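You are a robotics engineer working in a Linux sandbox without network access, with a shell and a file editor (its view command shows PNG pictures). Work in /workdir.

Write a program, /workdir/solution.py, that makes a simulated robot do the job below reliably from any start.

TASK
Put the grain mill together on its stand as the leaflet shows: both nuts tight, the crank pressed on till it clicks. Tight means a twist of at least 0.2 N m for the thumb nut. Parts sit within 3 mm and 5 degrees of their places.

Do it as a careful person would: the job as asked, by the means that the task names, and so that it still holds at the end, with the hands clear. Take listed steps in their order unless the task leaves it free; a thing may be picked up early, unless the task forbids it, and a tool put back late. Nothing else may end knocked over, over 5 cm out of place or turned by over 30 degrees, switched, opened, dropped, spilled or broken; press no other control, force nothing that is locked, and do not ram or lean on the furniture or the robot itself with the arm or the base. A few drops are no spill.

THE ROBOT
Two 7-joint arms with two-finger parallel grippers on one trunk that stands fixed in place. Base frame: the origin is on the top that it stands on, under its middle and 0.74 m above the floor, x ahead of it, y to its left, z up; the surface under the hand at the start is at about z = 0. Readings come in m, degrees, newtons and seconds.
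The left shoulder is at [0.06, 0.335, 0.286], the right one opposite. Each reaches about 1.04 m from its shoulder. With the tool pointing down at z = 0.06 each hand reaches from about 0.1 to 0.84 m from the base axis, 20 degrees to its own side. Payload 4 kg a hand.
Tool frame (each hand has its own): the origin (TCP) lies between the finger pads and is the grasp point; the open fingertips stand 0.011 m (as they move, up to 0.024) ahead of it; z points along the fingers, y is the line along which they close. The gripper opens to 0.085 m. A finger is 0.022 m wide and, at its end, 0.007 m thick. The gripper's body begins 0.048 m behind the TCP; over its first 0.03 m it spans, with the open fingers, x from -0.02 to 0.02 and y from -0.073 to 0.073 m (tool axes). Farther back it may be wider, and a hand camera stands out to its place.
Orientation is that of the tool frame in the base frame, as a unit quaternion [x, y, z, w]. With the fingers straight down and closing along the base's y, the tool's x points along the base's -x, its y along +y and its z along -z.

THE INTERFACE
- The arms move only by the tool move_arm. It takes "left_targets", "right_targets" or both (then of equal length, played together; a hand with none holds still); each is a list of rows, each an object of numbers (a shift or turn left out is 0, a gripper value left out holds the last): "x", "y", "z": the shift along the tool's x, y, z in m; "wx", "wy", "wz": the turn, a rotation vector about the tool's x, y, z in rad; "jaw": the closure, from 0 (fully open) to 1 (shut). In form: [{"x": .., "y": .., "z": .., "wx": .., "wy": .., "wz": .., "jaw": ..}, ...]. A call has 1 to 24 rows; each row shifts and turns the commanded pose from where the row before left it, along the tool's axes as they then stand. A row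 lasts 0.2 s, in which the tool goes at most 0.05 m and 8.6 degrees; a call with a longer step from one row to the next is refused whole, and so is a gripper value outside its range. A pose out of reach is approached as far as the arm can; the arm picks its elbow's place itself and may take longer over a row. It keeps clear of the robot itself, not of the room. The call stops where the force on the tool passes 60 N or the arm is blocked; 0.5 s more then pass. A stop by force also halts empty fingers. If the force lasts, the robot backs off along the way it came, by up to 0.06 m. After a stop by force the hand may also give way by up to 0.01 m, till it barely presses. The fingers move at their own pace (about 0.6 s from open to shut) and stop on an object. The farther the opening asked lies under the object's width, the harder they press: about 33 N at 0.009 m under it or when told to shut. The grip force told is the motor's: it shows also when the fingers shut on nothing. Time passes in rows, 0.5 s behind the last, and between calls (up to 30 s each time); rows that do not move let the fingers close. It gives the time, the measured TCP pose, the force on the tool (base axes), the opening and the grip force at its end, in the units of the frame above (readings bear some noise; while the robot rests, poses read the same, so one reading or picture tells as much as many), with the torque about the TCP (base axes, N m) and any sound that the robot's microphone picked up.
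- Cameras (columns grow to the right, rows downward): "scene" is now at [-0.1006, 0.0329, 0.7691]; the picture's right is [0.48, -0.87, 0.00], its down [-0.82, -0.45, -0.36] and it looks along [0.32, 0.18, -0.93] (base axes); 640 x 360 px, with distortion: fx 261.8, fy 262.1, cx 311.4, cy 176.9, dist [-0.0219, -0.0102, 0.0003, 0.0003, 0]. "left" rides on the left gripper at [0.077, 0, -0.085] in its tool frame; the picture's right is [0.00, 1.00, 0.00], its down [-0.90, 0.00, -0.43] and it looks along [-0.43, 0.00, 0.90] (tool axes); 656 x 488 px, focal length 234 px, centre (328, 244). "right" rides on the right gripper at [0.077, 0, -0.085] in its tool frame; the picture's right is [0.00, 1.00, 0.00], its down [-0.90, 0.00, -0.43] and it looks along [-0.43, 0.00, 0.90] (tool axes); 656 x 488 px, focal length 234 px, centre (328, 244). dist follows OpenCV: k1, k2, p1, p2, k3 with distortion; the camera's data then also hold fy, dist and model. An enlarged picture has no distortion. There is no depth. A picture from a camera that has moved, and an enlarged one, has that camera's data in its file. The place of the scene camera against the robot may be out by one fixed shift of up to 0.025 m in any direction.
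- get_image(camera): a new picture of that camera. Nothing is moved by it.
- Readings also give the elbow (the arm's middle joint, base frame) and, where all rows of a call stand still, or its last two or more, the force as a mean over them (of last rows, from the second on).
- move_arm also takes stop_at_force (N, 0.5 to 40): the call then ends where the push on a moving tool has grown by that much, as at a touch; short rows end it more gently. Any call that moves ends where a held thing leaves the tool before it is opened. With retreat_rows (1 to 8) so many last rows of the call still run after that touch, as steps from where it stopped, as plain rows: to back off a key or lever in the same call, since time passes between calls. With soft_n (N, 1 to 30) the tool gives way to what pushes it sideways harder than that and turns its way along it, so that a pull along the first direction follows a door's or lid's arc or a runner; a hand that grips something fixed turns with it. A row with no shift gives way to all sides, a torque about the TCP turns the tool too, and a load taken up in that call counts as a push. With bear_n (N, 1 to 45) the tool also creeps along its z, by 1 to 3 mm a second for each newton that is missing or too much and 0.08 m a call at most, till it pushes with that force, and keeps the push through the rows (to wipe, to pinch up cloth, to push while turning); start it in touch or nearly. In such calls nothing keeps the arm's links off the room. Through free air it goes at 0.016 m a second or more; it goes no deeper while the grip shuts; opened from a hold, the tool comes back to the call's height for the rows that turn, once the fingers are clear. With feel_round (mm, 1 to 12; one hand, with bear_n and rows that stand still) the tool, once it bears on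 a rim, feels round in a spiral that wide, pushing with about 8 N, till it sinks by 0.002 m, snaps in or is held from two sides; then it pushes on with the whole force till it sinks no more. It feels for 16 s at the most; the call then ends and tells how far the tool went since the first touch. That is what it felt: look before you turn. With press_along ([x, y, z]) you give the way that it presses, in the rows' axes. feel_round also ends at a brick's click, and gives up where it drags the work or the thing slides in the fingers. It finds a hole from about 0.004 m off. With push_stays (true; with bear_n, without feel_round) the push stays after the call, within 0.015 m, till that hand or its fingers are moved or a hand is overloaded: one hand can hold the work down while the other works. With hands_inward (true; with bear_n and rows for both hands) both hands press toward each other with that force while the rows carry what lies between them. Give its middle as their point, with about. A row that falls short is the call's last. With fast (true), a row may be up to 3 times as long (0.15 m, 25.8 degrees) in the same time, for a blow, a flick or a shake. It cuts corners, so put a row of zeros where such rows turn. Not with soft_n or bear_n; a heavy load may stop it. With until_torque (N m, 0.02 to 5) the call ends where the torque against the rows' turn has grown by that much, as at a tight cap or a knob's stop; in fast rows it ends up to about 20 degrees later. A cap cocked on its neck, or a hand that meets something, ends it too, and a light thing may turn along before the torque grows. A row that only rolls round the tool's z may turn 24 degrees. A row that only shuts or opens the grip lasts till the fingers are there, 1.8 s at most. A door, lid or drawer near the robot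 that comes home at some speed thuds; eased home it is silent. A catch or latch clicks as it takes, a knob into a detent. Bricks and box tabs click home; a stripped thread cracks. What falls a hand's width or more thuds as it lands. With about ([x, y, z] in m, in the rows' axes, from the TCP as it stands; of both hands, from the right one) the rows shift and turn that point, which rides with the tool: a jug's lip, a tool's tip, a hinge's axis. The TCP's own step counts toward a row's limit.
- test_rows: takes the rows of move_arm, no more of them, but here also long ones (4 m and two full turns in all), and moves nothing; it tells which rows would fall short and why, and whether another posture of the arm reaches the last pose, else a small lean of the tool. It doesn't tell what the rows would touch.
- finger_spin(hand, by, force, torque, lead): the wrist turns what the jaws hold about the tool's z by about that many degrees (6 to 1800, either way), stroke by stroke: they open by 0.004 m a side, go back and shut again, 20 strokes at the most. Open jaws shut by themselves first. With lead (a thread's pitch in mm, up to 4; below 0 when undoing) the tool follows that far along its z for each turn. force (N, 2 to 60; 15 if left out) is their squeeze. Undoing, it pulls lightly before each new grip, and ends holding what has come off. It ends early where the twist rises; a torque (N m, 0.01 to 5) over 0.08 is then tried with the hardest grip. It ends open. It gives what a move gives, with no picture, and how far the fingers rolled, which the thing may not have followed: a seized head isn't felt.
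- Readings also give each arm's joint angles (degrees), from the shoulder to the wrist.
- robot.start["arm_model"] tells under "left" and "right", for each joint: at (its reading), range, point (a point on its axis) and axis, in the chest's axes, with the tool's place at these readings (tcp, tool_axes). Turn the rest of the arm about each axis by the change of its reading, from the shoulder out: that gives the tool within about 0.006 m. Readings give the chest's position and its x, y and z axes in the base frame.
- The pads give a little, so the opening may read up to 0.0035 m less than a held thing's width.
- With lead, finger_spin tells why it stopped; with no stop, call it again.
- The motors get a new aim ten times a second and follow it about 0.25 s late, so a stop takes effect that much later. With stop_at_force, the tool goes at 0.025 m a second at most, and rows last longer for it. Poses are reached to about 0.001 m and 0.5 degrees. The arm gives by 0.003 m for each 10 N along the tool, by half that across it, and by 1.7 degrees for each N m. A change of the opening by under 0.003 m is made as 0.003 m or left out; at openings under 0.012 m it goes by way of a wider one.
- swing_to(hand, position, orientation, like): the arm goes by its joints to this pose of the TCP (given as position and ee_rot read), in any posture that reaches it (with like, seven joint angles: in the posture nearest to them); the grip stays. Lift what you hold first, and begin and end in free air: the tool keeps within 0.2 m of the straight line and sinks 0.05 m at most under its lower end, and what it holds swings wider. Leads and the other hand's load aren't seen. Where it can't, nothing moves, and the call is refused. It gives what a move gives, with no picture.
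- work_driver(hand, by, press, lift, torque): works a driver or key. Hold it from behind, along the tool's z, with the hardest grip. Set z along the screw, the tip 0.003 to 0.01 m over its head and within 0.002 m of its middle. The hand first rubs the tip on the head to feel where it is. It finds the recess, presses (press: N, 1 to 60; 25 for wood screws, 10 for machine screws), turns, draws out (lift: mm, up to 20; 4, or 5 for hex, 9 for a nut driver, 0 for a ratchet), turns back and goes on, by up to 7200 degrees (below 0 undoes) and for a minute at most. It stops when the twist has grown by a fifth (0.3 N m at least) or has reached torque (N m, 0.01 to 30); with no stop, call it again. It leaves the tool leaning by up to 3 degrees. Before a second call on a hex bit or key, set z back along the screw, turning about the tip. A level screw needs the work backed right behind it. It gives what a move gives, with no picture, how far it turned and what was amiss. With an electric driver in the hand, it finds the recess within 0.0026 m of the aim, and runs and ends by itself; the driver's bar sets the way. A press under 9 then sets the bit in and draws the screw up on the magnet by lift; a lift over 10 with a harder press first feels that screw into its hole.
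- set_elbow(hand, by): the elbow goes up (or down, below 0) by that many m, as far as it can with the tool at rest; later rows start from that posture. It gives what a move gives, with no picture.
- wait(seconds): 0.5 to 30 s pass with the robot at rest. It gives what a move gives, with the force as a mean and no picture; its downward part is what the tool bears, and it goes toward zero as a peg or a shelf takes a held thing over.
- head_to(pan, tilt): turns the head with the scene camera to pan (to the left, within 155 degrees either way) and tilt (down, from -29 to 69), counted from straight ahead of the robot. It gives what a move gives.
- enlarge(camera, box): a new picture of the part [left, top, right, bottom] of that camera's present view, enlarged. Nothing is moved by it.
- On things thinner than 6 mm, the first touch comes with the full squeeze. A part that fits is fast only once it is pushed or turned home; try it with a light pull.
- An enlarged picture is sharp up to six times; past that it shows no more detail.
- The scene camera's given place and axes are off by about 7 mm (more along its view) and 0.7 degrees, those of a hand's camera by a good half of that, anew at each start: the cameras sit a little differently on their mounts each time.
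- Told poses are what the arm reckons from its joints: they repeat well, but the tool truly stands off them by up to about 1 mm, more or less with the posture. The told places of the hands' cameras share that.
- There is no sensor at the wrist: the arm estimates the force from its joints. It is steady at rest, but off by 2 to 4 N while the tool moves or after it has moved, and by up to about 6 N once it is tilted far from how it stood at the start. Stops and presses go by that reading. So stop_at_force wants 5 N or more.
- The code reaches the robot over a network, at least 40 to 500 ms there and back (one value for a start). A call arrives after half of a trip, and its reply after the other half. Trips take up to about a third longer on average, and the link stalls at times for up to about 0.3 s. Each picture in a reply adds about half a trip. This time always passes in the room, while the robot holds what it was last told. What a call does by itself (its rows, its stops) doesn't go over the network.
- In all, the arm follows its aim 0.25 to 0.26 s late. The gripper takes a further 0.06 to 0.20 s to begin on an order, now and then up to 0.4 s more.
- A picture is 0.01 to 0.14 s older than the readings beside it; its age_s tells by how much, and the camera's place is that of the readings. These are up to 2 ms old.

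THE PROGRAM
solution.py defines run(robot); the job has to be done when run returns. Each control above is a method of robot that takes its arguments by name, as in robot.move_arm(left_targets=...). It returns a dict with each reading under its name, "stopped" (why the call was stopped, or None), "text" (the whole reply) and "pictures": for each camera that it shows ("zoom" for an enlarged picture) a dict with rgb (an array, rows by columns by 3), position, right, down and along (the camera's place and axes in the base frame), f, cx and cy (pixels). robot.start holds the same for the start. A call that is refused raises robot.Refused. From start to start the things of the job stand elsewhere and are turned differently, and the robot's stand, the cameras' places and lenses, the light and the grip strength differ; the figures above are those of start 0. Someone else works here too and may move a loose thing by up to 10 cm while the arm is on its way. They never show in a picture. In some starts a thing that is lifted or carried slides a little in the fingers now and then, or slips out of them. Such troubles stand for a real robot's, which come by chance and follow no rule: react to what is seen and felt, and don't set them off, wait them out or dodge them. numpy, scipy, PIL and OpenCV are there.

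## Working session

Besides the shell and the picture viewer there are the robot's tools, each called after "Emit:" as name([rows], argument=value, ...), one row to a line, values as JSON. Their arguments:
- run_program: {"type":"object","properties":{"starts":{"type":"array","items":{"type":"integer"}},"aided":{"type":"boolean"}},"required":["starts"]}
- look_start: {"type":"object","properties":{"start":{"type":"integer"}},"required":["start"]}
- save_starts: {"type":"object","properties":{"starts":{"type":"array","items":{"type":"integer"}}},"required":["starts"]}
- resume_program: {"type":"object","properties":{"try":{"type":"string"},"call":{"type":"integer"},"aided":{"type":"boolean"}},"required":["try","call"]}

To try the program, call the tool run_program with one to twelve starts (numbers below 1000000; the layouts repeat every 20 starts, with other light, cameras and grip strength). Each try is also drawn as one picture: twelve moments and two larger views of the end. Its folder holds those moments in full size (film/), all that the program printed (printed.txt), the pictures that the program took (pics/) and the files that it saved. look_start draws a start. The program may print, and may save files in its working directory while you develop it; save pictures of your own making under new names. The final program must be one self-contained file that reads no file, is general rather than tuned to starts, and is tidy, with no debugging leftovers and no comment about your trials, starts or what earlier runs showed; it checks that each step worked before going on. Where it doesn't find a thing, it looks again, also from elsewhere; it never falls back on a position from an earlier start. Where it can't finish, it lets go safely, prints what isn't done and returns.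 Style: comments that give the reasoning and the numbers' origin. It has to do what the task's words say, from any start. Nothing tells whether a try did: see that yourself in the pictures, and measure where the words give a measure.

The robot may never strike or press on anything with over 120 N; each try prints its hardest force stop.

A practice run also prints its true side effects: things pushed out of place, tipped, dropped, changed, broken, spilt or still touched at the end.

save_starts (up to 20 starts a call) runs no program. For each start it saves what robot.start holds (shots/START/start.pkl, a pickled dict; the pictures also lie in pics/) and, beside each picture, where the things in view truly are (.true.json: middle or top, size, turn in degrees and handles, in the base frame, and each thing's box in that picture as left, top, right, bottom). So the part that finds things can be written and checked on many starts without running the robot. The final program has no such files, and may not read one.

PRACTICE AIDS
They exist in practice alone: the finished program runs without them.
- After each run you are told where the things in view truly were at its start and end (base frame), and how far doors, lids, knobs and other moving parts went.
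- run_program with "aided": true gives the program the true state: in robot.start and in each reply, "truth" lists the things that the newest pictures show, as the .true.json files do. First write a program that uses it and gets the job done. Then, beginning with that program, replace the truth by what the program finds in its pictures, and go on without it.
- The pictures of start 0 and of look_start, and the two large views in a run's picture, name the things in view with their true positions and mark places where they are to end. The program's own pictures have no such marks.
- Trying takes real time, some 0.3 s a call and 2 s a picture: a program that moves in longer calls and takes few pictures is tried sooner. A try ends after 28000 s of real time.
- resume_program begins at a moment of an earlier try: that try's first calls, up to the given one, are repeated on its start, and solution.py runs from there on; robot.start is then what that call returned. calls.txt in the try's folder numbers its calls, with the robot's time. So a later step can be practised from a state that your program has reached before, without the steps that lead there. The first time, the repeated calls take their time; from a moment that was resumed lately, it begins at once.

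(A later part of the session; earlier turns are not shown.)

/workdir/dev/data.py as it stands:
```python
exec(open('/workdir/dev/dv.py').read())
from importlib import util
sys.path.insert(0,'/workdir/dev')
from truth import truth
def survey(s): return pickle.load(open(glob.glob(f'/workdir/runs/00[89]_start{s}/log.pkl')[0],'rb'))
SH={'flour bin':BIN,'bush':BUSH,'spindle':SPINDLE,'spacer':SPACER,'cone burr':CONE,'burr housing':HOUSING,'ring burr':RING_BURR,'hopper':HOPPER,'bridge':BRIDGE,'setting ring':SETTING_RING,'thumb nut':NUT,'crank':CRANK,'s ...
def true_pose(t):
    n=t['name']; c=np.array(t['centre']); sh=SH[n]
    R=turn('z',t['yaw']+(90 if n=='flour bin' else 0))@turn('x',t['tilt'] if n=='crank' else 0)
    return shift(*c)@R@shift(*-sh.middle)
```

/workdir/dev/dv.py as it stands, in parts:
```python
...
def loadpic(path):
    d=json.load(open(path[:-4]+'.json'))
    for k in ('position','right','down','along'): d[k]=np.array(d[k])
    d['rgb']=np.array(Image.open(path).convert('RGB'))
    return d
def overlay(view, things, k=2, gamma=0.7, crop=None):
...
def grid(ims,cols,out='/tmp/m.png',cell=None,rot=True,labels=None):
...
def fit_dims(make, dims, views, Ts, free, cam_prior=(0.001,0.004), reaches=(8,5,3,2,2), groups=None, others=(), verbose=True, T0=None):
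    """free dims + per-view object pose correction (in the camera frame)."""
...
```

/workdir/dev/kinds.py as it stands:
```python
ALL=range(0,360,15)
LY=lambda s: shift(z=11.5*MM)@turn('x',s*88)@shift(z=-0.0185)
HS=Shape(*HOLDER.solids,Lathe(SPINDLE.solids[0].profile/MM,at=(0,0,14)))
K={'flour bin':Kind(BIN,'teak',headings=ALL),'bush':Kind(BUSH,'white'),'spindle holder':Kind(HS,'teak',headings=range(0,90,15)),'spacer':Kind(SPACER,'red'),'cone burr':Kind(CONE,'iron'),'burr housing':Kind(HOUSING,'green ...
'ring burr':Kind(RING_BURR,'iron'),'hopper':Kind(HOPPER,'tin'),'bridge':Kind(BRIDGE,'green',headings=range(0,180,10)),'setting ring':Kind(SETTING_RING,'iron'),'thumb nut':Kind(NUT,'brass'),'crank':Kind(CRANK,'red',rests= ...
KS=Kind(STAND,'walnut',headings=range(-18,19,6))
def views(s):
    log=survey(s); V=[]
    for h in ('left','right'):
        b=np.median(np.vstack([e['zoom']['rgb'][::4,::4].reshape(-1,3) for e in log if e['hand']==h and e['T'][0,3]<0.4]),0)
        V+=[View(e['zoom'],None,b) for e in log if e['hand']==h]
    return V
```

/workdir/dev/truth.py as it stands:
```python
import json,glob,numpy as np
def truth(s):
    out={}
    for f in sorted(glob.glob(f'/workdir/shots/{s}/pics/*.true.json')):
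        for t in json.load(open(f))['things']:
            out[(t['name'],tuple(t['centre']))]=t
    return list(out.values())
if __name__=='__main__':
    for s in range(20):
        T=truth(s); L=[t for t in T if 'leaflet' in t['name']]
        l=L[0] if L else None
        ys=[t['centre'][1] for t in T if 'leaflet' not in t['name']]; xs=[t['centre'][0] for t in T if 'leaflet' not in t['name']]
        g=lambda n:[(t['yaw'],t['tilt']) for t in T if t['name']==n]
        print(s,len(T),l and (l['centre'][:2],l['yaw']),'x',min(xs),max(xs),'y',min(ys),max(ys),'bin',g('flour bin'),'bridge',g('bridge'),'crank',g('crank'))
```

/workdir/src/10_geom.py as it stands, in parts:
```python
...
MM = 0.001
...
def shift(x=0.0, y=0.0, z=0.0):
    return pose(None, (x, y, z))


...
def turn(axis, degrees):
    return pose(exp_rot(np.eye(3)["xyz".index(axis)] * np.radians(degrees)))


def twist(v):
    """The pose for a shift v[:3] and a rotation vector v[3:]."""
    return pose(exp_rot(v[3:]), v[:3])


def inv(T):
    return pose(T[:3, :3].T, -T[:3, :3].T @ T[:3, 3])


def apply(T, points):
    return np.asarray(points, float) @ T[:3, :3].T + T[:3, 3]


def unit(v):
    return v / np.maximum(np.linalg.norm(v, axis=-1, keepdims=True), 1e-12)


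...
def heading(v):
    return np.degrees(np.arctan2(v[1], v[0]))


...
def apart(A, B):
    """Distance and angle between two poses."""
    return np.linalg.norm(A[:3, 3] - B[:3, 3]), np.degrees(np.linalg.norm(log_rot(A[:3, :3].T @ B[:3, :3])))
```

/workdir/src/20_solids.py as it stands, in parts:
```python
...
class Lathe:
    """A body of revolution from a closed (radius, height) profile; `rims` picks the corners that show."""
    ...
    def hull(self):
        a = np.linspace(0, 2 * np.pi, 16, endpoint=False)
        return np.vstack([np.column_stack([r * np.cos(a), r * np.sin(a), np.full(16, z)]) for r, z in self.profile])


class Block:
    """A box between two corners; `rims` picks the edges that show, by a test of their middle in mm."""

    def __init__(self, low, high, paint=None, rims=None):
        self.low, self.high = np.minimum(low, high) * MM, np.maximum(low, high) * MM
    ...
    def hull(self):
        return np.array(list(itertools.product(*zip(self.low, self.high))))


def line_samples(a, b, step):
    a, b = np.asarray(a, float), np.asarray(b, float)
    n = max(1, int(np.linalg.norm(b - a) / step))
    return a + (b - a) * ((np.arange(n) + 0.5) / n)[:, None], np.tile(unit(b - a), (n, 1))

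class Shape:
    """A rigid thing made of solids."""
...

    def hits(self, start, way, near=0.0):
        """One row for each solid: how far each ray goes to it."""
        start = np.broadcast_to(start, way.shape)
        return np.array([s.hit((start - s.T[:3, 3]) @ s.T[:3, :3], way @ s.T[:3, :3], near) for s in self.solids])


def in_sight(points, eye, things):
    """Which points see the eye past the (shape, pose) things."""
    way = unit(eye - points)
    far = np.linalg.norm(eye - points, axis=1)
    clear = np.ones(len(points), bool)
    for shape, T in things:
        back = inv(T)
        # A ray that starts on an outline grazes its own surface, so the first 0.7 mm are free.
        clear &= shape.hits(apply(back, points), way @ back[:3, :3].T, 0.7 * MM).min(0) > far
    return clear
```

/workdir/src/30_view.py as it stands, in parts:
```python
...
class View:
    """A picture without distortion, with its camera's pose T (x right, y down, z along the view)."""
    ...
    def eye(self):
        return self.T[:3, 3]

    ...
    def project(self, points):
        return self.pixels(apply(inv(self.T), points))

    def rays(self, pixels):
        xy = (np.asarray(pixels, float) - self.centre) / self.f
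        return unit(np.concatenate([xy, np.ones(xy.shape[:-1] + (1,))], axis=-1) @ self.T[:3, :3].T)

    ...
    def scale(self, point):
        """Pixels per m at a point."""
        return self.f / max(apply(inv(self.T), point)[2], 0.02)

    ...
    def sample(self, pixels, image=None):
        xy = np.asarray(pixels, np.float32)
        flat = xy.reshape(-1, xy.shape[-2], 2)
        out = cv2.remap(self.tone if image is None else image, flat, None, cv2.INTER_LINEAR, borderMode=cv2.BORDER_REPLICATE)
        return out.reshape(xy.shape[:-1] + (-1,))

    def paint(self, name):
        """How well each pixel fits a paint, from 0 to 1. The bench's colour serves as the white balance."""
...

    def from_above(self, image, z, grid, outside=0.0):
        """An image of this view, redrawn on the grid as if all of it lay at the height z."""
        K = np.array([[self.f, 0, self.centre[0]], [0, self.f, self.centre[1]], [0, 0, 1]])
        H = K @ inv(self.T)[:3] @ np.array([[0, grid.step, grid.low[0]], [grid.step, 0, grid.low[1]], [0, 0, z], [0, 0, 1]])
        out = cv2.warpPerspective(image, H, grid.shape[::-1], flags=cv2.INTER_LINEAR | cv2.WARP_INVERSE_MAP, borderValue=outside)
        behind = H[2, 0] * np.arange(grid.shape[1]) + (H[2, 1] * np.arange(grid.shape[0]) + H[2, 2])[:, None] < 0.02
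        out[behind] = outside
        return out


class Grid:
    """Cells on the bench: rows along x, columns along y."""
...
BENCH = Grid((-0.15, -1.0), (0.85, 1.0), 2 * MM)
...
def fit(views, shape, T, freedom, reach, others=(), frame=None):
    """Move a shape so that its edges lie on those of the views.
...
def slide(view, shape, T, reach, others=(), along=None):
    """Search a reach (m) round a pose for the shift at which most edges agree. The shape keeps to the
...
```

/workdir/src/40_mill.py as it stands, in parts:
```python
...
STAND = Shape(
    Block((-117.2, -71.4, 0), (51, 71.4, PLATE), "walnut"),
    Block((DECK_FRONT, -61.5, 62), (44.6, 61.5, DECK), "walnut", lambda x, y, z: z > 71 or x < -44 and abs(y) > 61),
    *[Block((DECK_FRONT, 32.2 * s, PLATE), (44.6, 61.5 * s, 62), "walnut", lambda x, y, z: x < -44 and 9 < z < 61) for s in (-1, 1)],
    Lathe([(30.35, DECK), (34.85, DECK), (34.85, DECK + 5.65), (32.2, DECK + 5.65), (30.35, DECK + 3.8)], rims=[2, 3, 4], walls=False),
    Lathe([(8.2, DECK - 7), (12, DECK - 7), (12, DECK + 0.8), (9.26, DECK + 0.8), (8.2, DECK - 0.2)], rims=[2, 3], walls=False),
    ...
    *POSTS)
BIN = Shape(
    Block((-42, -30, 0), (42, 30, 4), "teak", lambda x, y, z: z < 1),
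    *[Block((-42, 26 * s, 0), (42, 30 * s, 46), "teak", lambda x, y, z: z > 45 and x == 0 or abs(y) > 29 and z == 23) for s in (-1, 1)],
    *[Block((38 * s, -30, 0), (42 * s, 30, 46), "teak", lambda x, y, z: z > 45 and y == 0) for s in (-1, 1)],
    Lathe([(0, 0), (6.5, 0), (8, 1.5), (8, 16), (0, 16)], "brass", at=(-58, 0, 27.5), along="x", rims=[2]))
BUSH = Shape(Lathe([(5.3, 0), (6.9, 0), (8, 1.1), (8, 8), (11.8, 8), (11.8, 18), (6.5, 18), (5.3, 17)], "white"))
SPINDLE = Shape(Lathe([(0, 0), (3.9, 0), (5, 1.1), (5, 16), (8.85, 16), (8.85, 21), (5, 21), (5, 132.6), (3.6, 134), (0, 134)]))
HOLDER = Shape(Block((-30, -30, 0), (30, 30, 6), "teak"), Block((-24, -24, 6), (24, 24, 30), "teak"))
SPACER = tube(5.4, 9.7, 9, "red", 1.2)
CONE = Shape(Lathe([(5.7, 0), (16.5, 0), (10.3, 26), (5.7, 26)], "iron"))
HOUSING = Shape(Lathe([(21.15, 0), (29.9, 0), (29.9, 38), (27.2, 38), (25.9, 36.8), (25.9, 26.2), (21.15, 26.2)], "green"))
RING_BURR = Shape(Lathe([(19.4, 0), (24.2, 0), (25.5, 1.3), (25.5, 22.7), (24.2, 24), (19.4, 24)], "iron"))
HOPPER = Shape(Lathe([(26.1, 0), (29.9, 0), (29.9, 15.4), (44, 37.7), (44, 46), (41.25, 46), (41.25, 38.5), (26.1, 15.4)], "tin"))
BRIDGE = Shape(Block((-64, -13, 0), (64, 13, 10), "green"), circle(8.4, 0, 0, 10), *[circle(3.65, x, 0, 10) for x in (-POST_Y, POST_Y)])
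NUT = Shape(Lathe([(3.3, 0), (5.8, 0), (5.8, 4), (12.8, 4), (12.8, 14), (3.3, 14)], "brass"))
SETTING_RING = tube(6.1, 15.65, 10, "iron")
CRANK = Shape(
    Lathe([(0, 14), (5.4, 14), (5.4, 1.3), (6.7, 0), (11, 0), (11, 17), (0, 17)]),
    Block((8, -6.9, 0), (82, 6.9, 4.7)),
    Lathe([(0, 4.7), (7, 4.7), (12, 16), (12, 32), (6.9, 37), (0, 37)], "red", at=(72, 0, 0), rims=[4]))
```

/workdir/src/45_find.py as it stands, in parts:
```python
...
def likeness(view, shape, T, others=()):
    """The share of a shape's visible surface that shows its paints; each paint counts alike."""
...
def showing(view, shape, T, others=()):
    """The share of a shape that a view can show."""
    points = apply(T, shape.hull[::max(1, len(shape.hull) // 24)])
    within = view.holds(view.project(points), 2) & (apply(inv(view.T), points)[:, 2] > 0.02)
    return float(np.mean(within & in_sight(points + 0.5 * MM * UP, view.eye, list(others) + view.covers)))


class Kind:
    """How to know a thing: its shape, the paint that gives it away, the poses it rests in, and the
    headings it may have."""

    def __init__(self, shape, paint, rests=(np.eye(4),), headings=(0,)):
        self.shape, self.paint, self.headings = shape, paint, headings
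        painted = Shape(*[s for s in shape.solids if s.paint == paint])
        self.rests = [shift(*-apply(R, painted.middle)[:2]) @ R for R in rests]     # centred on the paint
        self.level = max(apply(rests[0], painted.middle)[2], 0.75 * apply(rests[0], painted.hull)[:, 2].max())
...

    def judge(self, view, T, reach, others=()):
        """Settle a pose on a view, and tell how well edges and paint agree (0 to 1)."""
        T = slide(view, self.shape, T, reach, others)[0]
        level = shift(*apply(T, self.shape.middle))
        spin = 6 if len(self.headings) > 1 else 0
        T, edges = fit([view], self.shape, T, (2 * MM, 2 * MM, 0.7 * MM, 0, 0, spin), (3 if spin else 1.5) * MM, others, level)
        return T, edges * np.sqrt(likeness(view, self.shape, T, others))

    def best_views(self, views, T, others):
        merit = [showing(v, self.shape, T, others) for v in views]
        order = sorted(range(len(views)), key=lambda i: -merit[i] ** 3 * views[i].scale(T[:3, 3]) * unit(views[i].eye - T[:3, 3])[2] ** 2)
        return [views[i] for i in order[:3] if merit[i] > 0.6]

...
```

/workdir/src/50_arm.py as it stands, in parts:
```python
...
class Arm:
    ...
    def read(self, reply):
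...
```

View /tmp/m.png

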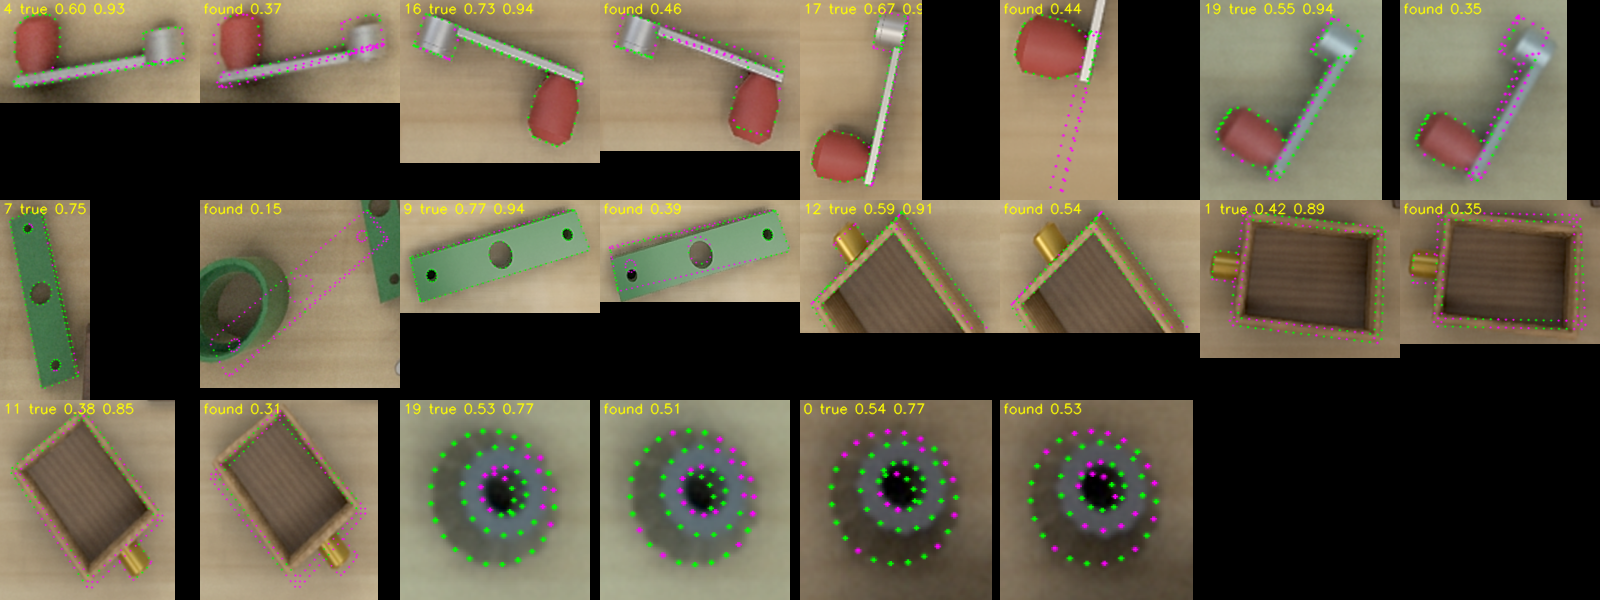

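```bash
cd /workdir; cat > /tmp/a.py <<'E'
exec(open('/workdir/dev/data.py').read()); exec(open('dev/kinds.py').read())
import inspect
def binn(xf=-42,xb=42,w=30,h=46,ts=4,tf=5,tb=4,kr=8,kz=27.5,kx=-58,zf=4):
    return Shape(Block((xf,-w,0),(xb,w,zf),'teak',lambda x,y,z:z<1),
      *[Block((xf,(w-ts)*s,0),(xb,w*s,h),'teak',lambda x,y,z:z>h-1 and abs(x)<9 or abs(y)>w-1 and 5<z<h-5) for s in (-1,1)],
      Block((xf,-w,0),(xf+tf,w,h),'teak',lambda x,y,z:z>h-1 and abs(y)<1),Block((xb,-w,0),(xb-tb,w,h),'teak',lambda x,y,z:z>h-1 and abs(y)<1),
      Lathe([(0,0),(kr-1.5,0),(kr,1.5),(kr,xf-kx),(0,xf-kx)],'brass',at=(kx,0,kz),along='x',rims=[2]))
def holder(a=30,b=24,z=6,h=30):
    return Shape(Block((-a,-a,0),(a,a,z),'teak'),Block((-b,-b,z),(b,b,h),'teak',lambda x,y,zz:zz>z+1))
def ring(ro=25.5,rt=24.2,zt=22.7,ri=19.4,rc=20.5,zc=23,h=24,rb=24.2,zb=1.3): return Shape(Lathe([(ri,0),(rb,0),(ro,zb),(ro,zt),(rt,h),(rc,h),(ri,zc)],'iron'))
log=pickle.load(open('runs/007_start0/log.pkl','rb')); D={e['tag']:e for e in log}
ML=twist(np.array([-0.0051,-0.0017,0.0065,-0.0035,0.0011,-0.0035]))
P3='runs/003_start0/pics/'
ims=[]
for n,make,fix,extra in (('flour bin',binn,('h','zf','xb'),[View(D['bin table']['pic']),View(loadpic(P3+'039_zoom.png'),ML)]),('spindle holder',holder,('h',),[View(loadpic(P3+'021_zoom.png'),ML)]),('ring burr',ring,('h',),[View(D['ring table']['pic']),View(loadpic(P3+'049_zoom.png'))])):
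    dims={k:float(q.default) for k,q in inspect.signature(make).parameters.items()}; sh=make(**dims)
    VV=[];TT=[]
    t=[true_pose(t) for t in truth(0) if t['name']==n][0]
    for v in extra: VV.append(v); TT.append(slide(v,sh,t,0.012)[0])
    for s in (0,2,3,7,8,9,10,13,15,17,18) if n!='ring burr' else ():
        V=views(s); t=[true_pose(t) for t in truth(s) if t['name']==n]
        if not t: continue
        for v in K[n].best_views(V,t[0],[])[:2]: VV.append(v); TT.append(slide(v,sh,t[0],0.012)[0])
    d,T3=fit_dims(make,dims,VV,TT,[k for k in dims if k not in fix],cam_prior=(0.002,0.002,0.0015,0.006,0.006,0.02),reaches=(6,5,4,3,2,2))
    for v,t in list(zip(VV,T3))[:4]: ims.append(overlay(v,[(make(**d),t)],k=2,crop=True))
grid(ims,5,cell=(320,260))
E
python3 /tmp/a.py
```

```text
xf=-39.48(±0.12), w=29.40(±0.04), ts=3.25(±0.04), tf=3.63(±0.09), tb=3.51(±0.08), kr=7.54(±0.06), kz=29.85(±0.24), kx=-57.30(±0.16)
med res [0.54, 0.29, 0.51, 0.37, 0.58, 0.59, 0.39, 0.33, 0.65, 0.65, 0.35, 0.29, 0.35, 0.3, 0.37, 0.23, 0.48, 0.36, 0.47, 0.27, 0.8, 0.5]
a=29.83(±0.05), b=23.69(±0.05), z=5.05(±0.14)
med res [0.31, 0.24, 0.18, 0.45, 0.22, 0.27, 0.3, 0.2, 0.29, 0.19, 0.19, 0.26, 0.31, 0.38, 0.37, 0.28, 0.15, 0.65, 0.44, 0.58, 0.41]
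ro=25.06(±0.10), rt=23.89(±0.10), zt=22.73(±0.03), ri=18.32(±0.08), rc=20.78(±0.09), zc=21.46(±0.02), rb=24.20(±2.00), zb=0.46(±0.11)
med res [0.14, 0.14]
```

View /tmp/m.png

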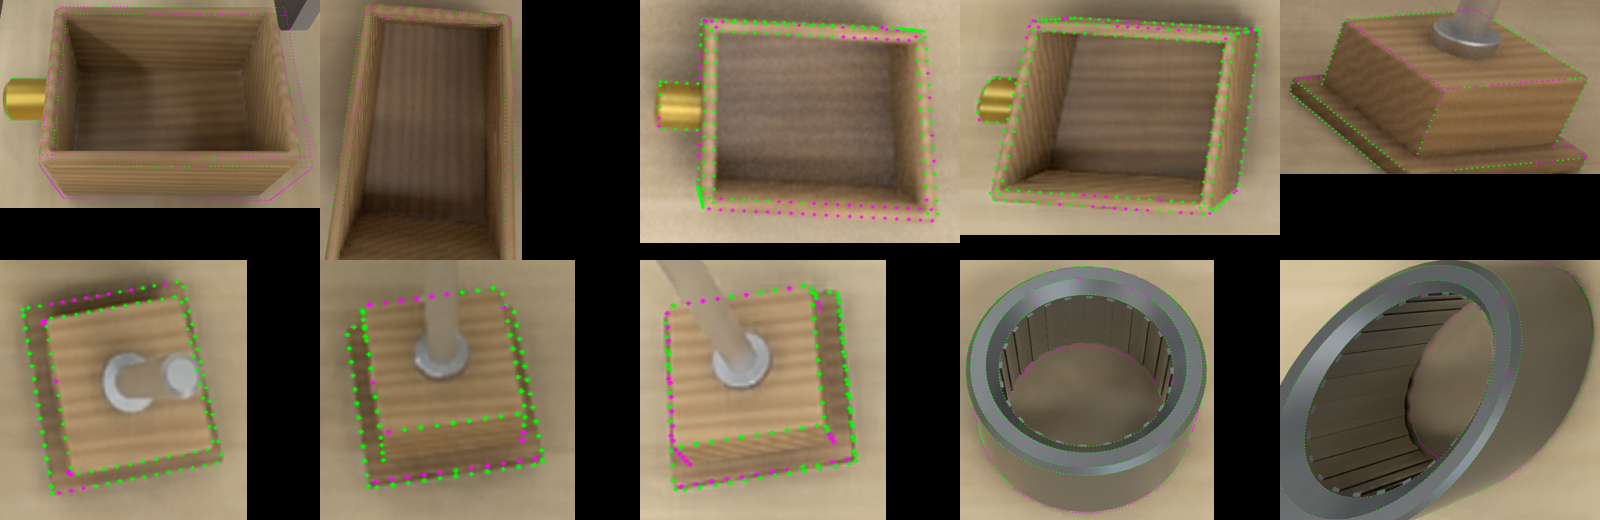

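```bash
cd /workdir; cat > /tmp/a.py <<'E'
exec(open('/workdir/dev/data.py').read())
log=pickle.load(open('runs/007_start0/log.pkl','rb')); D={e['tag']:e for e in log}
v=View(D['bin table']['pic']); T=shift(0.141,0.197,0.046)@turn('z',-4)
u,w=np.meshgrid(np.arange(-70,70,0.2),np.arange(-45,45,0.2))
P=apply(T,np.stack([u,w,0*u],-1)*MM); im=v.sample(v.project(P),v.rgb).astype(np.uint8)
im=np.ascontiguousarray((255*(im/255.)**0.7).astype(np.uint8))
for k in range(-70,70,10):
    cv2.line(im,((k+70)*5,0),((k+70)*5,12),(255,0,0)); cv2.putText(im,str(k),((k+70)*5+2,22),0,0.4,(255,0,0))
for k in range(-40,45,10):
    cv2.line(im,(0,(k+45)*5),(12,(k+45)*5),(255,0,0)); cv2.putText(im,str(k),(14,(k+45)*5),0,0.4,(255,0,0))
grid([im],1,rot=False)
E
python3 /tmp/a.py
```

```text
(no output)
```

View /tmp/m.png

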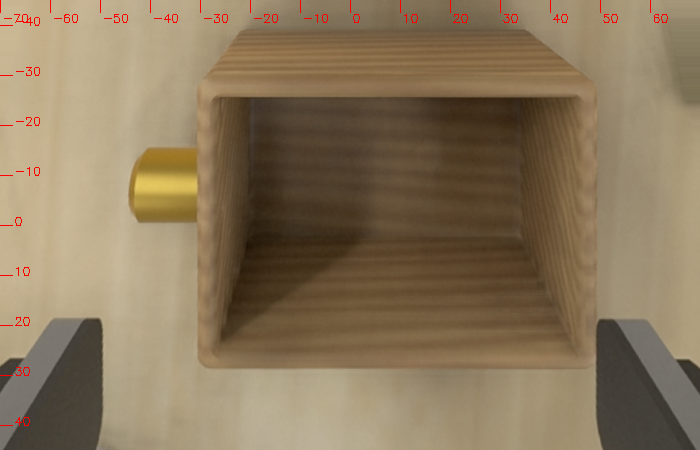

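```bash
cd /workdir; python3 - <<'E'
s=open('src/40_mill.py').read()
a=s.index('BIN = Shape('); b=s.index('BUSH = ')
s=s[:a]+'''BIN = Shape(    # 80 x 60 x 46 with 4 mm walls; its rounded edges show 0.4 mm inside of that
    Block((-39.6, -29.6, 0), (39.6, 29.6, 4), "teak", lambda x, y, z: z < 1),
    *[Block((-39.6, 26.2 * s, 0), (39.6, 29.6 * s, 45.7), "teak", lambda x, y, z: z > 45 and x == 0 or abs(y) > 29 and 1 < z < 45) for s in (-1, 1)],
    *[Block((36.2 * s, -29.6, 0), (39.6 * s, 29.6, 45.7), "teak", lambda x, y, z: z > 45 and y == 0) for s in (-1, 1)],
    Lathe([(0, 0), (6, 0), (7.9, 2), (7.9, 20), (0, 20)], "brass", at=(-59.6, 0, 29), along="x", rims=[2]))
'''+s[b:]
s=s.replace('HOLDER = Shape(Block((-30, -30, 0), (30, 30, 6), "teak"), Block((-24, -24, 6), (24, 24, 30), "teak"))','HOLDER = Shape(Block((-30, -30, 0), (30, 30, 5), "teak"), Block((-23.8, -23.8, 5), (23.8, 23.8, 30), "teak", lambda x, y, z: z > 6))')
s=s.replace('[(19.4, 0), (24.2, 0), (25.5, 1.3), (25.5, 22.7), (24.2, 24), (19.4, 24)], "iron")','[(18.6, 0), (25.4, 0), (25.4, 22.7), (24.2, 24), (21.05, 24), (18.6, 21.45)], "iron", rims=[1, 2, 3, 4, 5])')
s=s.replace('''(11, 0), (11, 17), (0, 17)]),
    Block((8, -6.9, 0), (82, 6.9, 4.7)),''','''(11, 0), (11, 17), (0, 17)], "tin"),
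    Block((8, -6.9, 0), (82, 6.9, 4.7), "tin"),''')
open('src/40_mill.py','w').write(s)

s=open('src/45_find.py').read()
a=s.index('class Kind:'); b=s.index('    def judge(')
s=s[:a]+'''def painted_from_above(views, paint, z):
    """Where a paint lies at a height, as the views agree; those from straight above count most."""
    total, weights = 0, 1e-4
    for v in views:
        weight = v.from_above(v.steepness(), z, BENCH)
        total, weights = total + weight * v.from_above(v.paint(paint), z, BENCH), weights + weight
    return total / weights


class Kind:
    """How to know a thing: its shape, the poses that it rests in, and after how many degrees of
    heading it looks the same again (0 if it is round)."""

    def __init__(self, shape, period=0, rests=(np.eye(4),)):
        self.shape, self.period = shape, period
        self.poses = [turn("z", h) @ shift(*-apply(R, shape.middle)[:2]) @ R for R in rests for h in range(0, period or 1, 6)]
        paints = sorted({s.paint for s in shape.solids if s.paint})
        self.patches = {p: Shape(*[s for s in shape.solids if s.paint == p]) for p in paints}

    def stencil(self, patch, T):
        """A paint's footprint, less a band round it that should be free of that paint."""
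        reach = np.ceil((np.linalg.norm(self.shape.size) / 2 + 16 * MM) / BENCH.step) * BENCH.step
        places = Grid((-reach, -reach), (reach, reach), BENCH.step).places()
        inside = np.isfinite(heights(patch, T, places))
        gap = ndimage.distance_transform_edt(~ndimage.binary_fill_holes(inside)) * BENCH.step
        band = (gap > 6 * MM) & (gap < 14 * MM)
        return (inside / inside.sum() - 0.8 * band / band.sum()).astype(np.float32)

    def hints(self, views, taken, count):
        """The poses at which the paints fit best, outside of the (place, radius) spots that are taken."""
        maps = {p: painted_from_above(views, p, 0.8 * apply(self.poses[0], patch.hull)[:, 2].max()) for p, patch in self.patches.items()}
        merit, which = np.zeros(BENCH.shape), np.zeros(BENCH.shape, int)
        for i, T in enumerate(self.poses):
            fits = np.mean([np.sqrt(np.maximum(cv2.filter2D(maps[p], -1, self.stencil(patch, T)), 0)) for p, patch in self.patches.items()], axis=0)
            which[fits > merit], merit = i, np.maximum(merit, fits)
        places, found = BENCH.places(), []
        for place, radius in taken:
            merit[np.linalg.norm(places - place[:2], axis=2) < radius] = 0
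        while len(found) < count and merit.max() > 0.35:
            cell = np.unravel_index(merit.argmax(), merit.shape)
            found.append(shift(*places[cell]) @ self.poses[which[cell]])
            merit[np.linalg.norm(places - places[cell], axis=2) < max(15 * MM, 0.3 * self.shape.size.max())] = 0
        return found

'''+s[b:]
a=s.index('    def judge(')
s=s[:a]+'''    def judge(self, view, T, reach, others=(), spin=0):
        """Settle a pose on a view, from up to `reach` m and `spin` degrees off. Gives the pose and how
        well edges and paint agree, from 0 to 1."""
        level = shift(*apply(T, self.shape.middle))
        turns = np.arange(-spin, spin + 1, 2) if self.period else [0]
        T = max((slide(view, self.shape, level @ turn("z", a) @ inv(level) @ T, reach, others) for a in turns), key=lambda r: r[1])[0]
        level = shift(*apply(T, self.shape.middle))
        T, edges = fit([view], self.shape, T, (2 * MM, 2 * MM, 0.5 * MM, 0, 0, 2 if self.period else 0), 1.5 * MM, others, level)
        return T, edges * np.sqrt(likeness(view, self.shape, T, others))

    def best_views(self, views, T, others):
        merit = [showing(v, self.shape, T, others) for v in views]
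        order = sorted(range(len(views)), key=lambda i: -merit[i] ** 3 * views[i].scale(T[:3, 3]) * unit(views[i].eye - T[:3, 3])[2] ** 2)
        return [views[i] for i in order[:3] if merit[i] > 0.6]

    def find(self, views, others=(), taken=(), count=6):
        """(score, pose) for each likely place, the best first."""
        found = []
        for T in self.hints(views, taken, count):
            judged = [self.judge(v, T, 10 * MM, others, spin=8) for v in self.best_views(views, T, others)]
            if judged:
                judged.sort(key=lambda r: -r[1])
                found.append((float(np.mean([score for _, score in judged[:2]])), judged[0][0]))
        found.sort(key=lambda r: -r[0])
        return [f for i, f in enumerate(found) if all(apart(f[1], g[1])[0] > 15 * MM for g in found[:i])]


'''
open('src/45_find.py','w').write(s)

s=open('src/20_solids.py').read()
s=s.replace('''def in_sight(''','''def heights(shape, T, places):
    """How high a shape stands over each (x, y) place; -inf beside it."""
    above = np.column_stack([places.reshape(-1, 2), np.ones(places.size // 2)])
    down = np.tile(unit(-T[2, :3] + 1e-6), (len(above), 1))
    return 1 - shape.hits(apply(inv(T), above), down).min(0).reshape(places.shape[:-1])


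def in_sight(''')
open('src/20_solids.py','w').write(s)

s=open('src/30_view.py').read()
s=s.replace('''    def from_above(self''','''    def steepness(self):
        """A weight for each pixel: 1 where it looks straight down, a half at 25 degrees off that."""
        if "steep" not in self.maps:
            down = np.maximum(-self.rays(np.stack(np.meshgrid(*map(np.arange, self.size)), axis=-1))[..., 2], 0)
            self.maps["steep"] = (down ** 7).astype(np.float32)
        return self.maps["steep"]

    def from_above(self''')
open('src/30_view.py','w').write(s)
E
cat > dev/kinds.py <<'E'
LY=lambda s: shift(z=11.5*MM)@turn('x',s*88)@shift(z=-0.0185)
HS=Shape(*HOLDER.solids,Lathe(SPINDLE.solids[0].profile/MM,at=(0,0,14)))
K={'flour bin':Kind(BIN,360),'hopper':Kind(HOPPER),'spindle holder':Kind(HS,90),'crank':Kind(CRANK,360,[LY(1),LY(-1)]),'bridge':Kind(BRIDGE,180),'burr housing':Kind(HOUSING),
'ring burr':Kind(RING_BURR),'setting ring':Kind(SETTING_RING),'cone burr':Kind(CONE),'bush':Kind(BUSH),'spacer':Kind(SPACER),'thumb nut':Kind(NUT)}
KS=Kind(STAND,360)
def views(s):
    log=survey(s); V=[]
    for h in ('left','right'):
        b=np.median(np.vstack([e['zoom']['rgb'][::4,::4].reshape(-1,3) for e in log if e['hand']==h and e['T'][0,3]<0.4]),0)
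        V+=[View(e['zoom'],None,b) for e in log if e['hand']==h]
    return V
E
cat > dev/t_find.py <<'E'
exec(open('/workdir/dev/data.py').read()); exec(open('dev/kinds.py').read())
for s in map(int,sys.argv[1:]):
    t0=time.time(); V=views(s)
    f=KS.find(V,count=3); S=f[0][1]
    line=f'{s}: stand {S[0,3]:.3f},{S[1,3]:.3f},{heading(S[:,0]):.1f} {[round(x[0],2) for x in f][:2]}'
    TR=truth(s); taken=[(S[:3,3],0.055),(apply(S,[-0.06,0,0]),0.055)]
    for n,k in K.items():
        f=k.find(V,[(STAND,S)],taken); tt=[true_pose(t) for t in TR if t['name']==n] or [shift(*t['centre'][:2]) for t in TR if t['name']=='spindle']
        good=lambda T: any(apart(T,t)[0]<0.016 and (n not in('flour bin','crank') or apart(T,t)[1]<10) for t in tt)
        g=[sc for sc,T in f if good(T)]; b=[sc for sc,T in f if not good(T)]
        N=2 if n in('bush','thumb nut') else 1
        taken+=[(apply(T,k.shape.middle),k.shape.size[:2].min()/2) for sc,T in f[:N] if sc>0.4]
        line+=f" | {n[:4]} {'!!' if len(g)<N or b and min(g)<max(b) else ''}{100*min(g) if g else 0:.0f}/{100*max(b) if b else 0:.0f}"
    print(line,f'{time.time()-t0:.0f}s',flush=True)
E
export OMP_NUM_THREADS=1; (python3 dev/t_find.py 0 1 2 3 4 5 6 7 8 9 > /tmp/o1 2>&1 &  python3 dev/t_find.py 10 11 12 13 14 15 16 17 18 19 > /tmp/o2 2>&1; wait); cat /tmp/o1 /tmp/o2
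```

```text
0: stand 0.379,0.049,-0.2 [0.55, 0.14] | flou !!0/7 | hopp 66/36 | spin 68/29 | cran 70/24 | brid 81/33 | burr 61/13 | ring 62/37 | sett 72/44 | cone 54/43 | bush !!59/41 | spac 68/44 | thum 67/15 17s
1: stand 0.380,0.049,-0.4 [0.66, 0.12] | flou 51/12 | hopp 71/36 | spin 60/34 | cran 57/30 | brid 84/36 | burr 60/13 | ring 62/34 | sett 70/47 | cone !!0/39 | bush 60/37 | spac 67/32 | thum 63/27 16s
2: stand 0.378,0.152,-0.0 [0.62, 0.15] | flou 61/13 | hopp 62/38 | spin 68/33 | cran 65/25 | brid 69/33 | burr 57/12 | ring 66/40 | sett 75/41 | cone !!0/41 | bush !!68/33 | spac 69/38 | thum 57/23 18s
3: stand 0.379,0.049,-0.1 [0.54, 0.12] | flou 49/14 | hopp 55/37 | spin 59/35 | cran 55/25 | brid 79/33 | burr 48/16 | ring 58/33 | sett 72/48 | cone !!0/46 | bush !!52/34 | spac 67/34 | thum 77/24 17s
4: stand 0.379,0.051,0.0 [0.55, 0.13] | flou 49/12 | hopp 48/37 | spin 62/32 | cran 58/14 | brid 64/30 | burr 62/10 | ring 59/29 | sett 74/38 | cone !!0/37 | bush 53/30 | spac 64/37 | thum !!58/27 17s
5: stand 0.384,0.051,0.1 [0.58, 0.13] | flou 55/12 | hopp 72/42 | spin 61/32 | cran 68/20 | brid 86/35 | burr 66/10 | ring 58/39 | sett 76/50 | cone 59/44 | bush !!64/37 | spac 68/41 | thum 65/28 17s
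6: stand 0.386,0.046,-0.3 [0.56, 0.11] | flou 49/19 | hopp 66/35 | spin 58/31 | cran 57/26 | brid 73/31 | burr 58/9 | ring 59/38 | sett 73/46 | cone !!0/45 | bush 59/40 | spac 71/35 | thum 62/26 18s
7: stand 0.379,0.146,0.4 [0.68, 0.17] | flou 58/15 | hopp 62/40 | spin 67/32 | cran 68/25 | brid 79/38 | burr 58/13 | ring 68/34 | sett 75/49 | cone 65/43 | bush 60/33 | spac 70/45 | thum 72/29 17s
8: stand 0.386,-0.001,-0.1 [0.69, 0.18] | flou 52/14 | hopp 60/37 | spin 62/37 | cran 70/31 | brid 68/31 | burr 45/9 | ring 68/21 | sett 70/42 | cone 65/46 | bush !!62/29 | spac 69/31 | thum 58/31 17s
9: stand 0.374,0.051,-0.1 [0.64, 0.12] | flou 59/18 | hopp 75/39 | spin 67/39 | cran 74/24 | brid 81/32 | burr 67/9 | ring 56/38 | sett 72/49 | cone 63/47 | bush 61/35 | spac 73/41 | thum 74/24 18s
10: stand 0.381,-0.048,0.2 [0.69, 0.14] | flou 58/10 | hopp 66/39 | spin 71/32 | cran 55/26 | brid 83/35 | burr 61/9 | ring 57/26 | sett 72/47 | cone !!0/44 | bush !!55/35 | spac 67/31 | thum 70/25 17s
11: stand 0.387,0.103,-0.3 [0.64, 0.12] | flou 48/13 | hopp 65/43 | spin 61/29 | cran 72/23 | brid 74/33 | burr 57/11 | ring 53/34 | sett 74/41 | cone !!0/43 | bush 61/45 | spac 45/41 | thum 65/26 16s
12: stand 0.332,-0.053,-0.2 [0.7, 0.17] | flou 23/18 | hopp 57/36 | spin 66/36 | cran 66/32 | brid 78/34 | burr 58/13 | ring 64/18 | sett 73/42 | cone 66/41 | bush 62/33 | spac 66/28 | thum 61/24 18s
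13: stand 0.377,0.053,0.1 [0.68, 0.13] | flou 56/13 | hopp 73/32 | spin 52/37 | cran 63/24 | brid 89/36 | burr 69/12 | ring 57/34 | sett 66/48 | cone !!0/45 | bush 58/39 | spac 68/33 | thum 72/28 17s
14: stand 0.383,0.145,-0.2 [0.67, 0.16] | flou 59/12 | hopp 53/43 | spin 63/34 | cran 73/29 | brid 74/36 | burr 53/10 | ring 64/43 | sett 73/44 | cone !!0/48 | bush 63/29 | spac 61/42 | thum 69/28 17s
15: stand 0.384,0.054,0.2 [0.62, 0.1] | flou 55/15 | hopp 63/37 | spin 68/27 | cran 66/26 | brid 80/35 | burr 56/10 | ring 69/45 | sett 78/42 | cone !!0/43 | bush !!70/28 | spac 72/43 | thum 76/25 17s
16: stand 0.382,-0.051,0.0 [0.73, 0.15] | flou 56/17 | hopp 60/38 | spin 69/33 | cran 68/23 | brid 86/33 | burr 67/12 | ring 67/29 | sett 77/45 | cone !!0/45 | bush !!66/36 | spac 70/25 | thum 73/32 18s
17: stand 0.376,0.048,0.0 [0.56, 0.15] | flou 64/19 | hopp 75/43 | spin 64/37 | cran 62/22 | brid 86/39 | burr 68/13 | ring 62/43 | sett 76/49 | cone !!0/50 | bush !!0/35 | spac 73/44 | thum 81/27 17s
18: stand 0.382,0.153,-0.1 [0.63, 0.14] | flou 61/15 | hopp 61/46 | spin 62/31 | cran 66/31 | brid 72/36 | burr 51/10 | ring 51/45 | sett 77/48 | cone 65/41 | bush 65/40 | spac 65/40 | thum 59/25 17s
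19: stand 0.380,-0.354,-0.4 [0.58, 0.12] | flou !!0/12 | hopp 67/34 | spin 52/31 | cran 55/28 | brid 64/31 | burr 52/15 | ring 53/15 | sett 65/49 | cone 52/49 | bush 51/25 | spac 57/29 | thum 49/12 17s
```

```bash
cd /workdir; cat > /tmp/a.py <<'E'
exec(open('/workdir/dev/data.py').read()); exec(open('dev/kinds.py').read())
ims=[]
for s in (17,16):
    V=views(s)
    m=[painted_from_above(V,p,z) for p,z in (('iron',0.02),('white',0.014),('bench',0))]
    im=(np.dstack([m[0],m[1],m[2]*0.6])*255).astype(np.uint8)[60:460,100:900]
    ims.append(im)
    ims.append((np.max([v.from_above(v.paint('bench'),0,BENCH) for v in V],0)[...,None].repeat(3,2)*255).astype(np.uint8)[60:460,100:900])
grid(ims,2)
E
python3 /tmp/a.py
```

```text
(no output)
```

View /tmp/m.png

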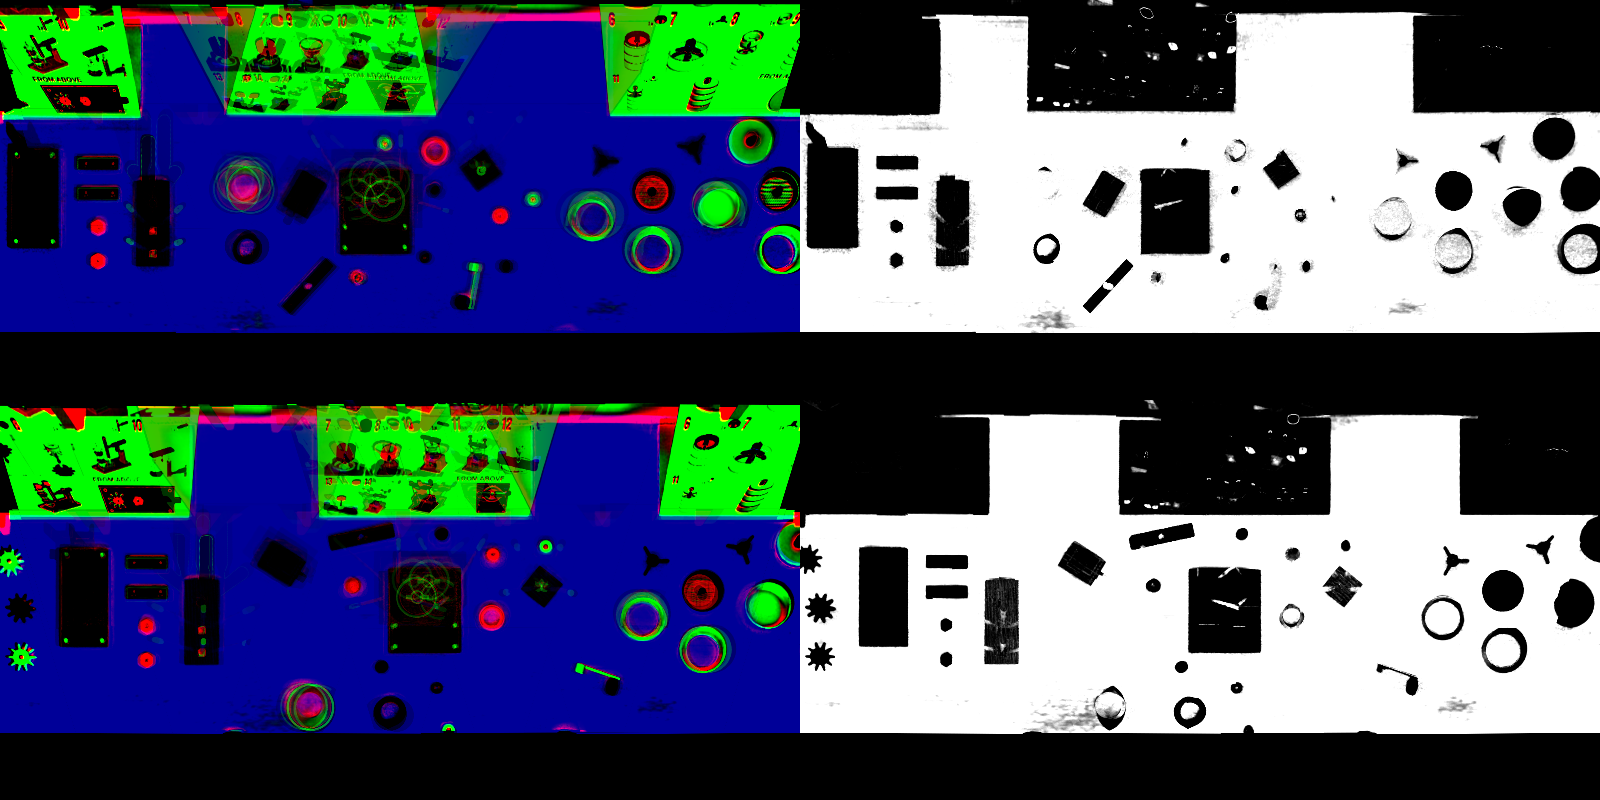

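```bash
cd /workdir; python3 - <<'E'
s=open('src/45_find.py').read()
s=s.replace('''        places, found = BENCH.places(), []
        for place''','''        # A thing on the bench has bench round it; a drawing on a leaflet has none.
        around = int((self.shape.size.max() + 50 * MM) / BENCH.step)
        merit[cv2.blur(painted_from_above(views, "bench", 0), (around, around)) < 0.15] = 0
        places, found = BENCH.places(), []
        for place''')
open('src/45_find.py','w').write(s)
s=open('src/20_solids.py').read()
s=s.replace('''        return np.vstack([np.column_stack([r * np.cos(a), r * np.sin(a), np.full(16, z)]) for r, z in self.profile])
''','''        return np.vstack([np.column_stack([r * np.cos(a), r * np.sin(a), np.full(16, z)]) for r, z in self.profile])

    def surface(self, step):
        rings = np.vstack([np.linspace(a, b, 2 + int(np.linalg.norm(b - a) / step)) for a, b in self.sides])
        return np.array([(r * np.cos(a), r * np.sin(a), z) for r, z in rings
                         for a in np.linspace(0, 2 * np.pi, 4 + int(2 * np.pi * r / step), endpoint=False)])
''')
s=s.replace('''        return np.array(list(itertools.product(*zip(self.low, self.high))))
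''','''        return np.array(list(itertools.product(*zip(self.low, self.high))))

    def surface(self, step):
        ticks = [np.linspace(a, b, 2 + int((b - a) / step)) for a, b in zip(self.low, self.high)]
        points = np.stack(np.meshgrid(*ticks), axis=-1).reshape(-1, 3)
        return points[np.any((points == self.low) | (points == self.high), axis=1)]
''')
s=s.replace('''    def hits(self, start''','''    def surface(self, step=5 * MM):
        return np.vstack([apply(s.T, s.surface(step)) for s in self.solids])

    def hits(self, start''')
open('src/20_solids.py','w').write(s)
E
export OMP_NUM_THREADS=1; (python3 dev/t_find.py 0 1 2 3 4 5 6 7 8 9 > /tmp/o1 2>&1 &  python3 dev/t_find.py 10 11 12 13 14 15 16 17 18 19 > /tmp/o2 2>&1; wait); cat /tmp/o1 /tmp/o2 | tr '|' '\n' | grep -E '!!|stand|cone' | tr '\n' '|' | sed 's/|\([0-9]*: stand\)/\n\1/g'
cat > /tmp/a.py <<'E'
exec(open('/workdir/dev/data.py').read())
st=pickle.load(open('shots/0/start.pkl','rb'))
print({k:(v if k!='pictures' else 0) for k,v in st['arm_model']['left'].items()})
log=survey(0)
grid([log[10]['full']['rgb'],log[3]['full']['rgb']],2)
E
python3 /tmp/a.py
```

```text
0: stand 0.379,0.049,-0.2 [0.55, 0.14] | flou !!0/7 | cone 54/43 | bush !!59/34 
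1: stand 0.380,0.049,-0.4 [0.66, 0.12] | cone !!0/39 
2: stand 0.378,0.152,-0.0 [0.62, 0.15] | cone !!0/41 | bush !!68/33 
3: stand 0.379,0.049,-0.1 [0.54, 0.12] | cone !!0/46 | bush !!52/48 
4: stand 0.379,0.051,0.0 [0.55, 0.13] | cone 56/37 | thum !!58/27 17s
5: stand 0.384,0.051,0.1 [0.58, 0.13] | cone 59/44 
6: stand 0.386,0.046,-0.3 [0.56, 0.11] | cone !!0/45 
7: stand 0.379,0.146,0.4 [0.68, 0.17] | cone 65/43 
8: stand 0.386,-0.001,-0.1 [0.69, 0.18] | cone 65/46 | bush !!62/33 
9: stand 0.374,0.051,-0.1 [0.64, 0.12] | cone 63/47 
10: stand 0.381,-0.048,0.2 [0.69, 0.14] | cone !!0/44 | bush !!55/35 
11: stand 0.387,0.103,-0.3 [0.64, 0.12] | cone !!0/43 
12: stand 0.332,-0.053,-0.2 [0.7, 0.17] | cone 66/41 
13: stand 0.377,0.053,0.1 [0.68, 0.13] | cone !!0/45 
14: stand 0.383,0.145,-0.2 [0.67, 0.16] | cone !!0/48 
15: stand 0.384,0.054,0.2 [0.62, 0.1] | cone !!0/43 | bush !!70/28 
16: stand 0.382,-0.051,0.0 [0.73, 0.15] | cone 70/45 | bush !!66/36 
17: stand 0.376,0.048,0.0 [0.56, 0.15] | cone !!0/50 | bush !!0/35 
18: stand 0.382,0.153,-0.1 [0.63, 0.14] | cone 65/41 
19: stand 0.380,-0.354,-0.4 [0.58, 0.12] | flou !!0/12 | cone 52/49 |{'at': [-2.35, 9.55, -26.07, 87.51, 4.3, 83.78, 156.03], 'range': [[-175.0, 175.0], [-126.0, 126.0], [-175.0, 175.0], [2.0, 145.0], [-175.0, 175.0], [-117.0, 117.0], [-175.0, 175.0]], 'point': [[0.06, 0.33, -0.1283], [0.0598, 0.3354, 0.0], [0.0944, 0.3432, 0.2075], [0.1267, 0.3388, 0.4154], [0.3138, 0.2491, 0.3938], [0.41, 0.2064, 0.3826], [0.4104, 0.2063, 0.2151]], 'axis': [[0.0, 0.0, -1.0], [-0.041, 0.9992, 0.0], [0.1658, 0.0068, 0.9861], [0.3962, 0.9153, -0.0729], [0.9094, -0.4021, -0.106], [0.4046, 0.9145, 0.0017], [0.0029, 0.0006, -1.0]], 'slides': [False, False, False, False, False, False, False], 'tcp': [0.4109, 0.2064, 0.0731],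 'tool_axes': [[-1.0, -0.0018, -0.0029], [-0.0018, 1.0, 0.0006], [0.0029, 0.0006, -1.0]]}
```

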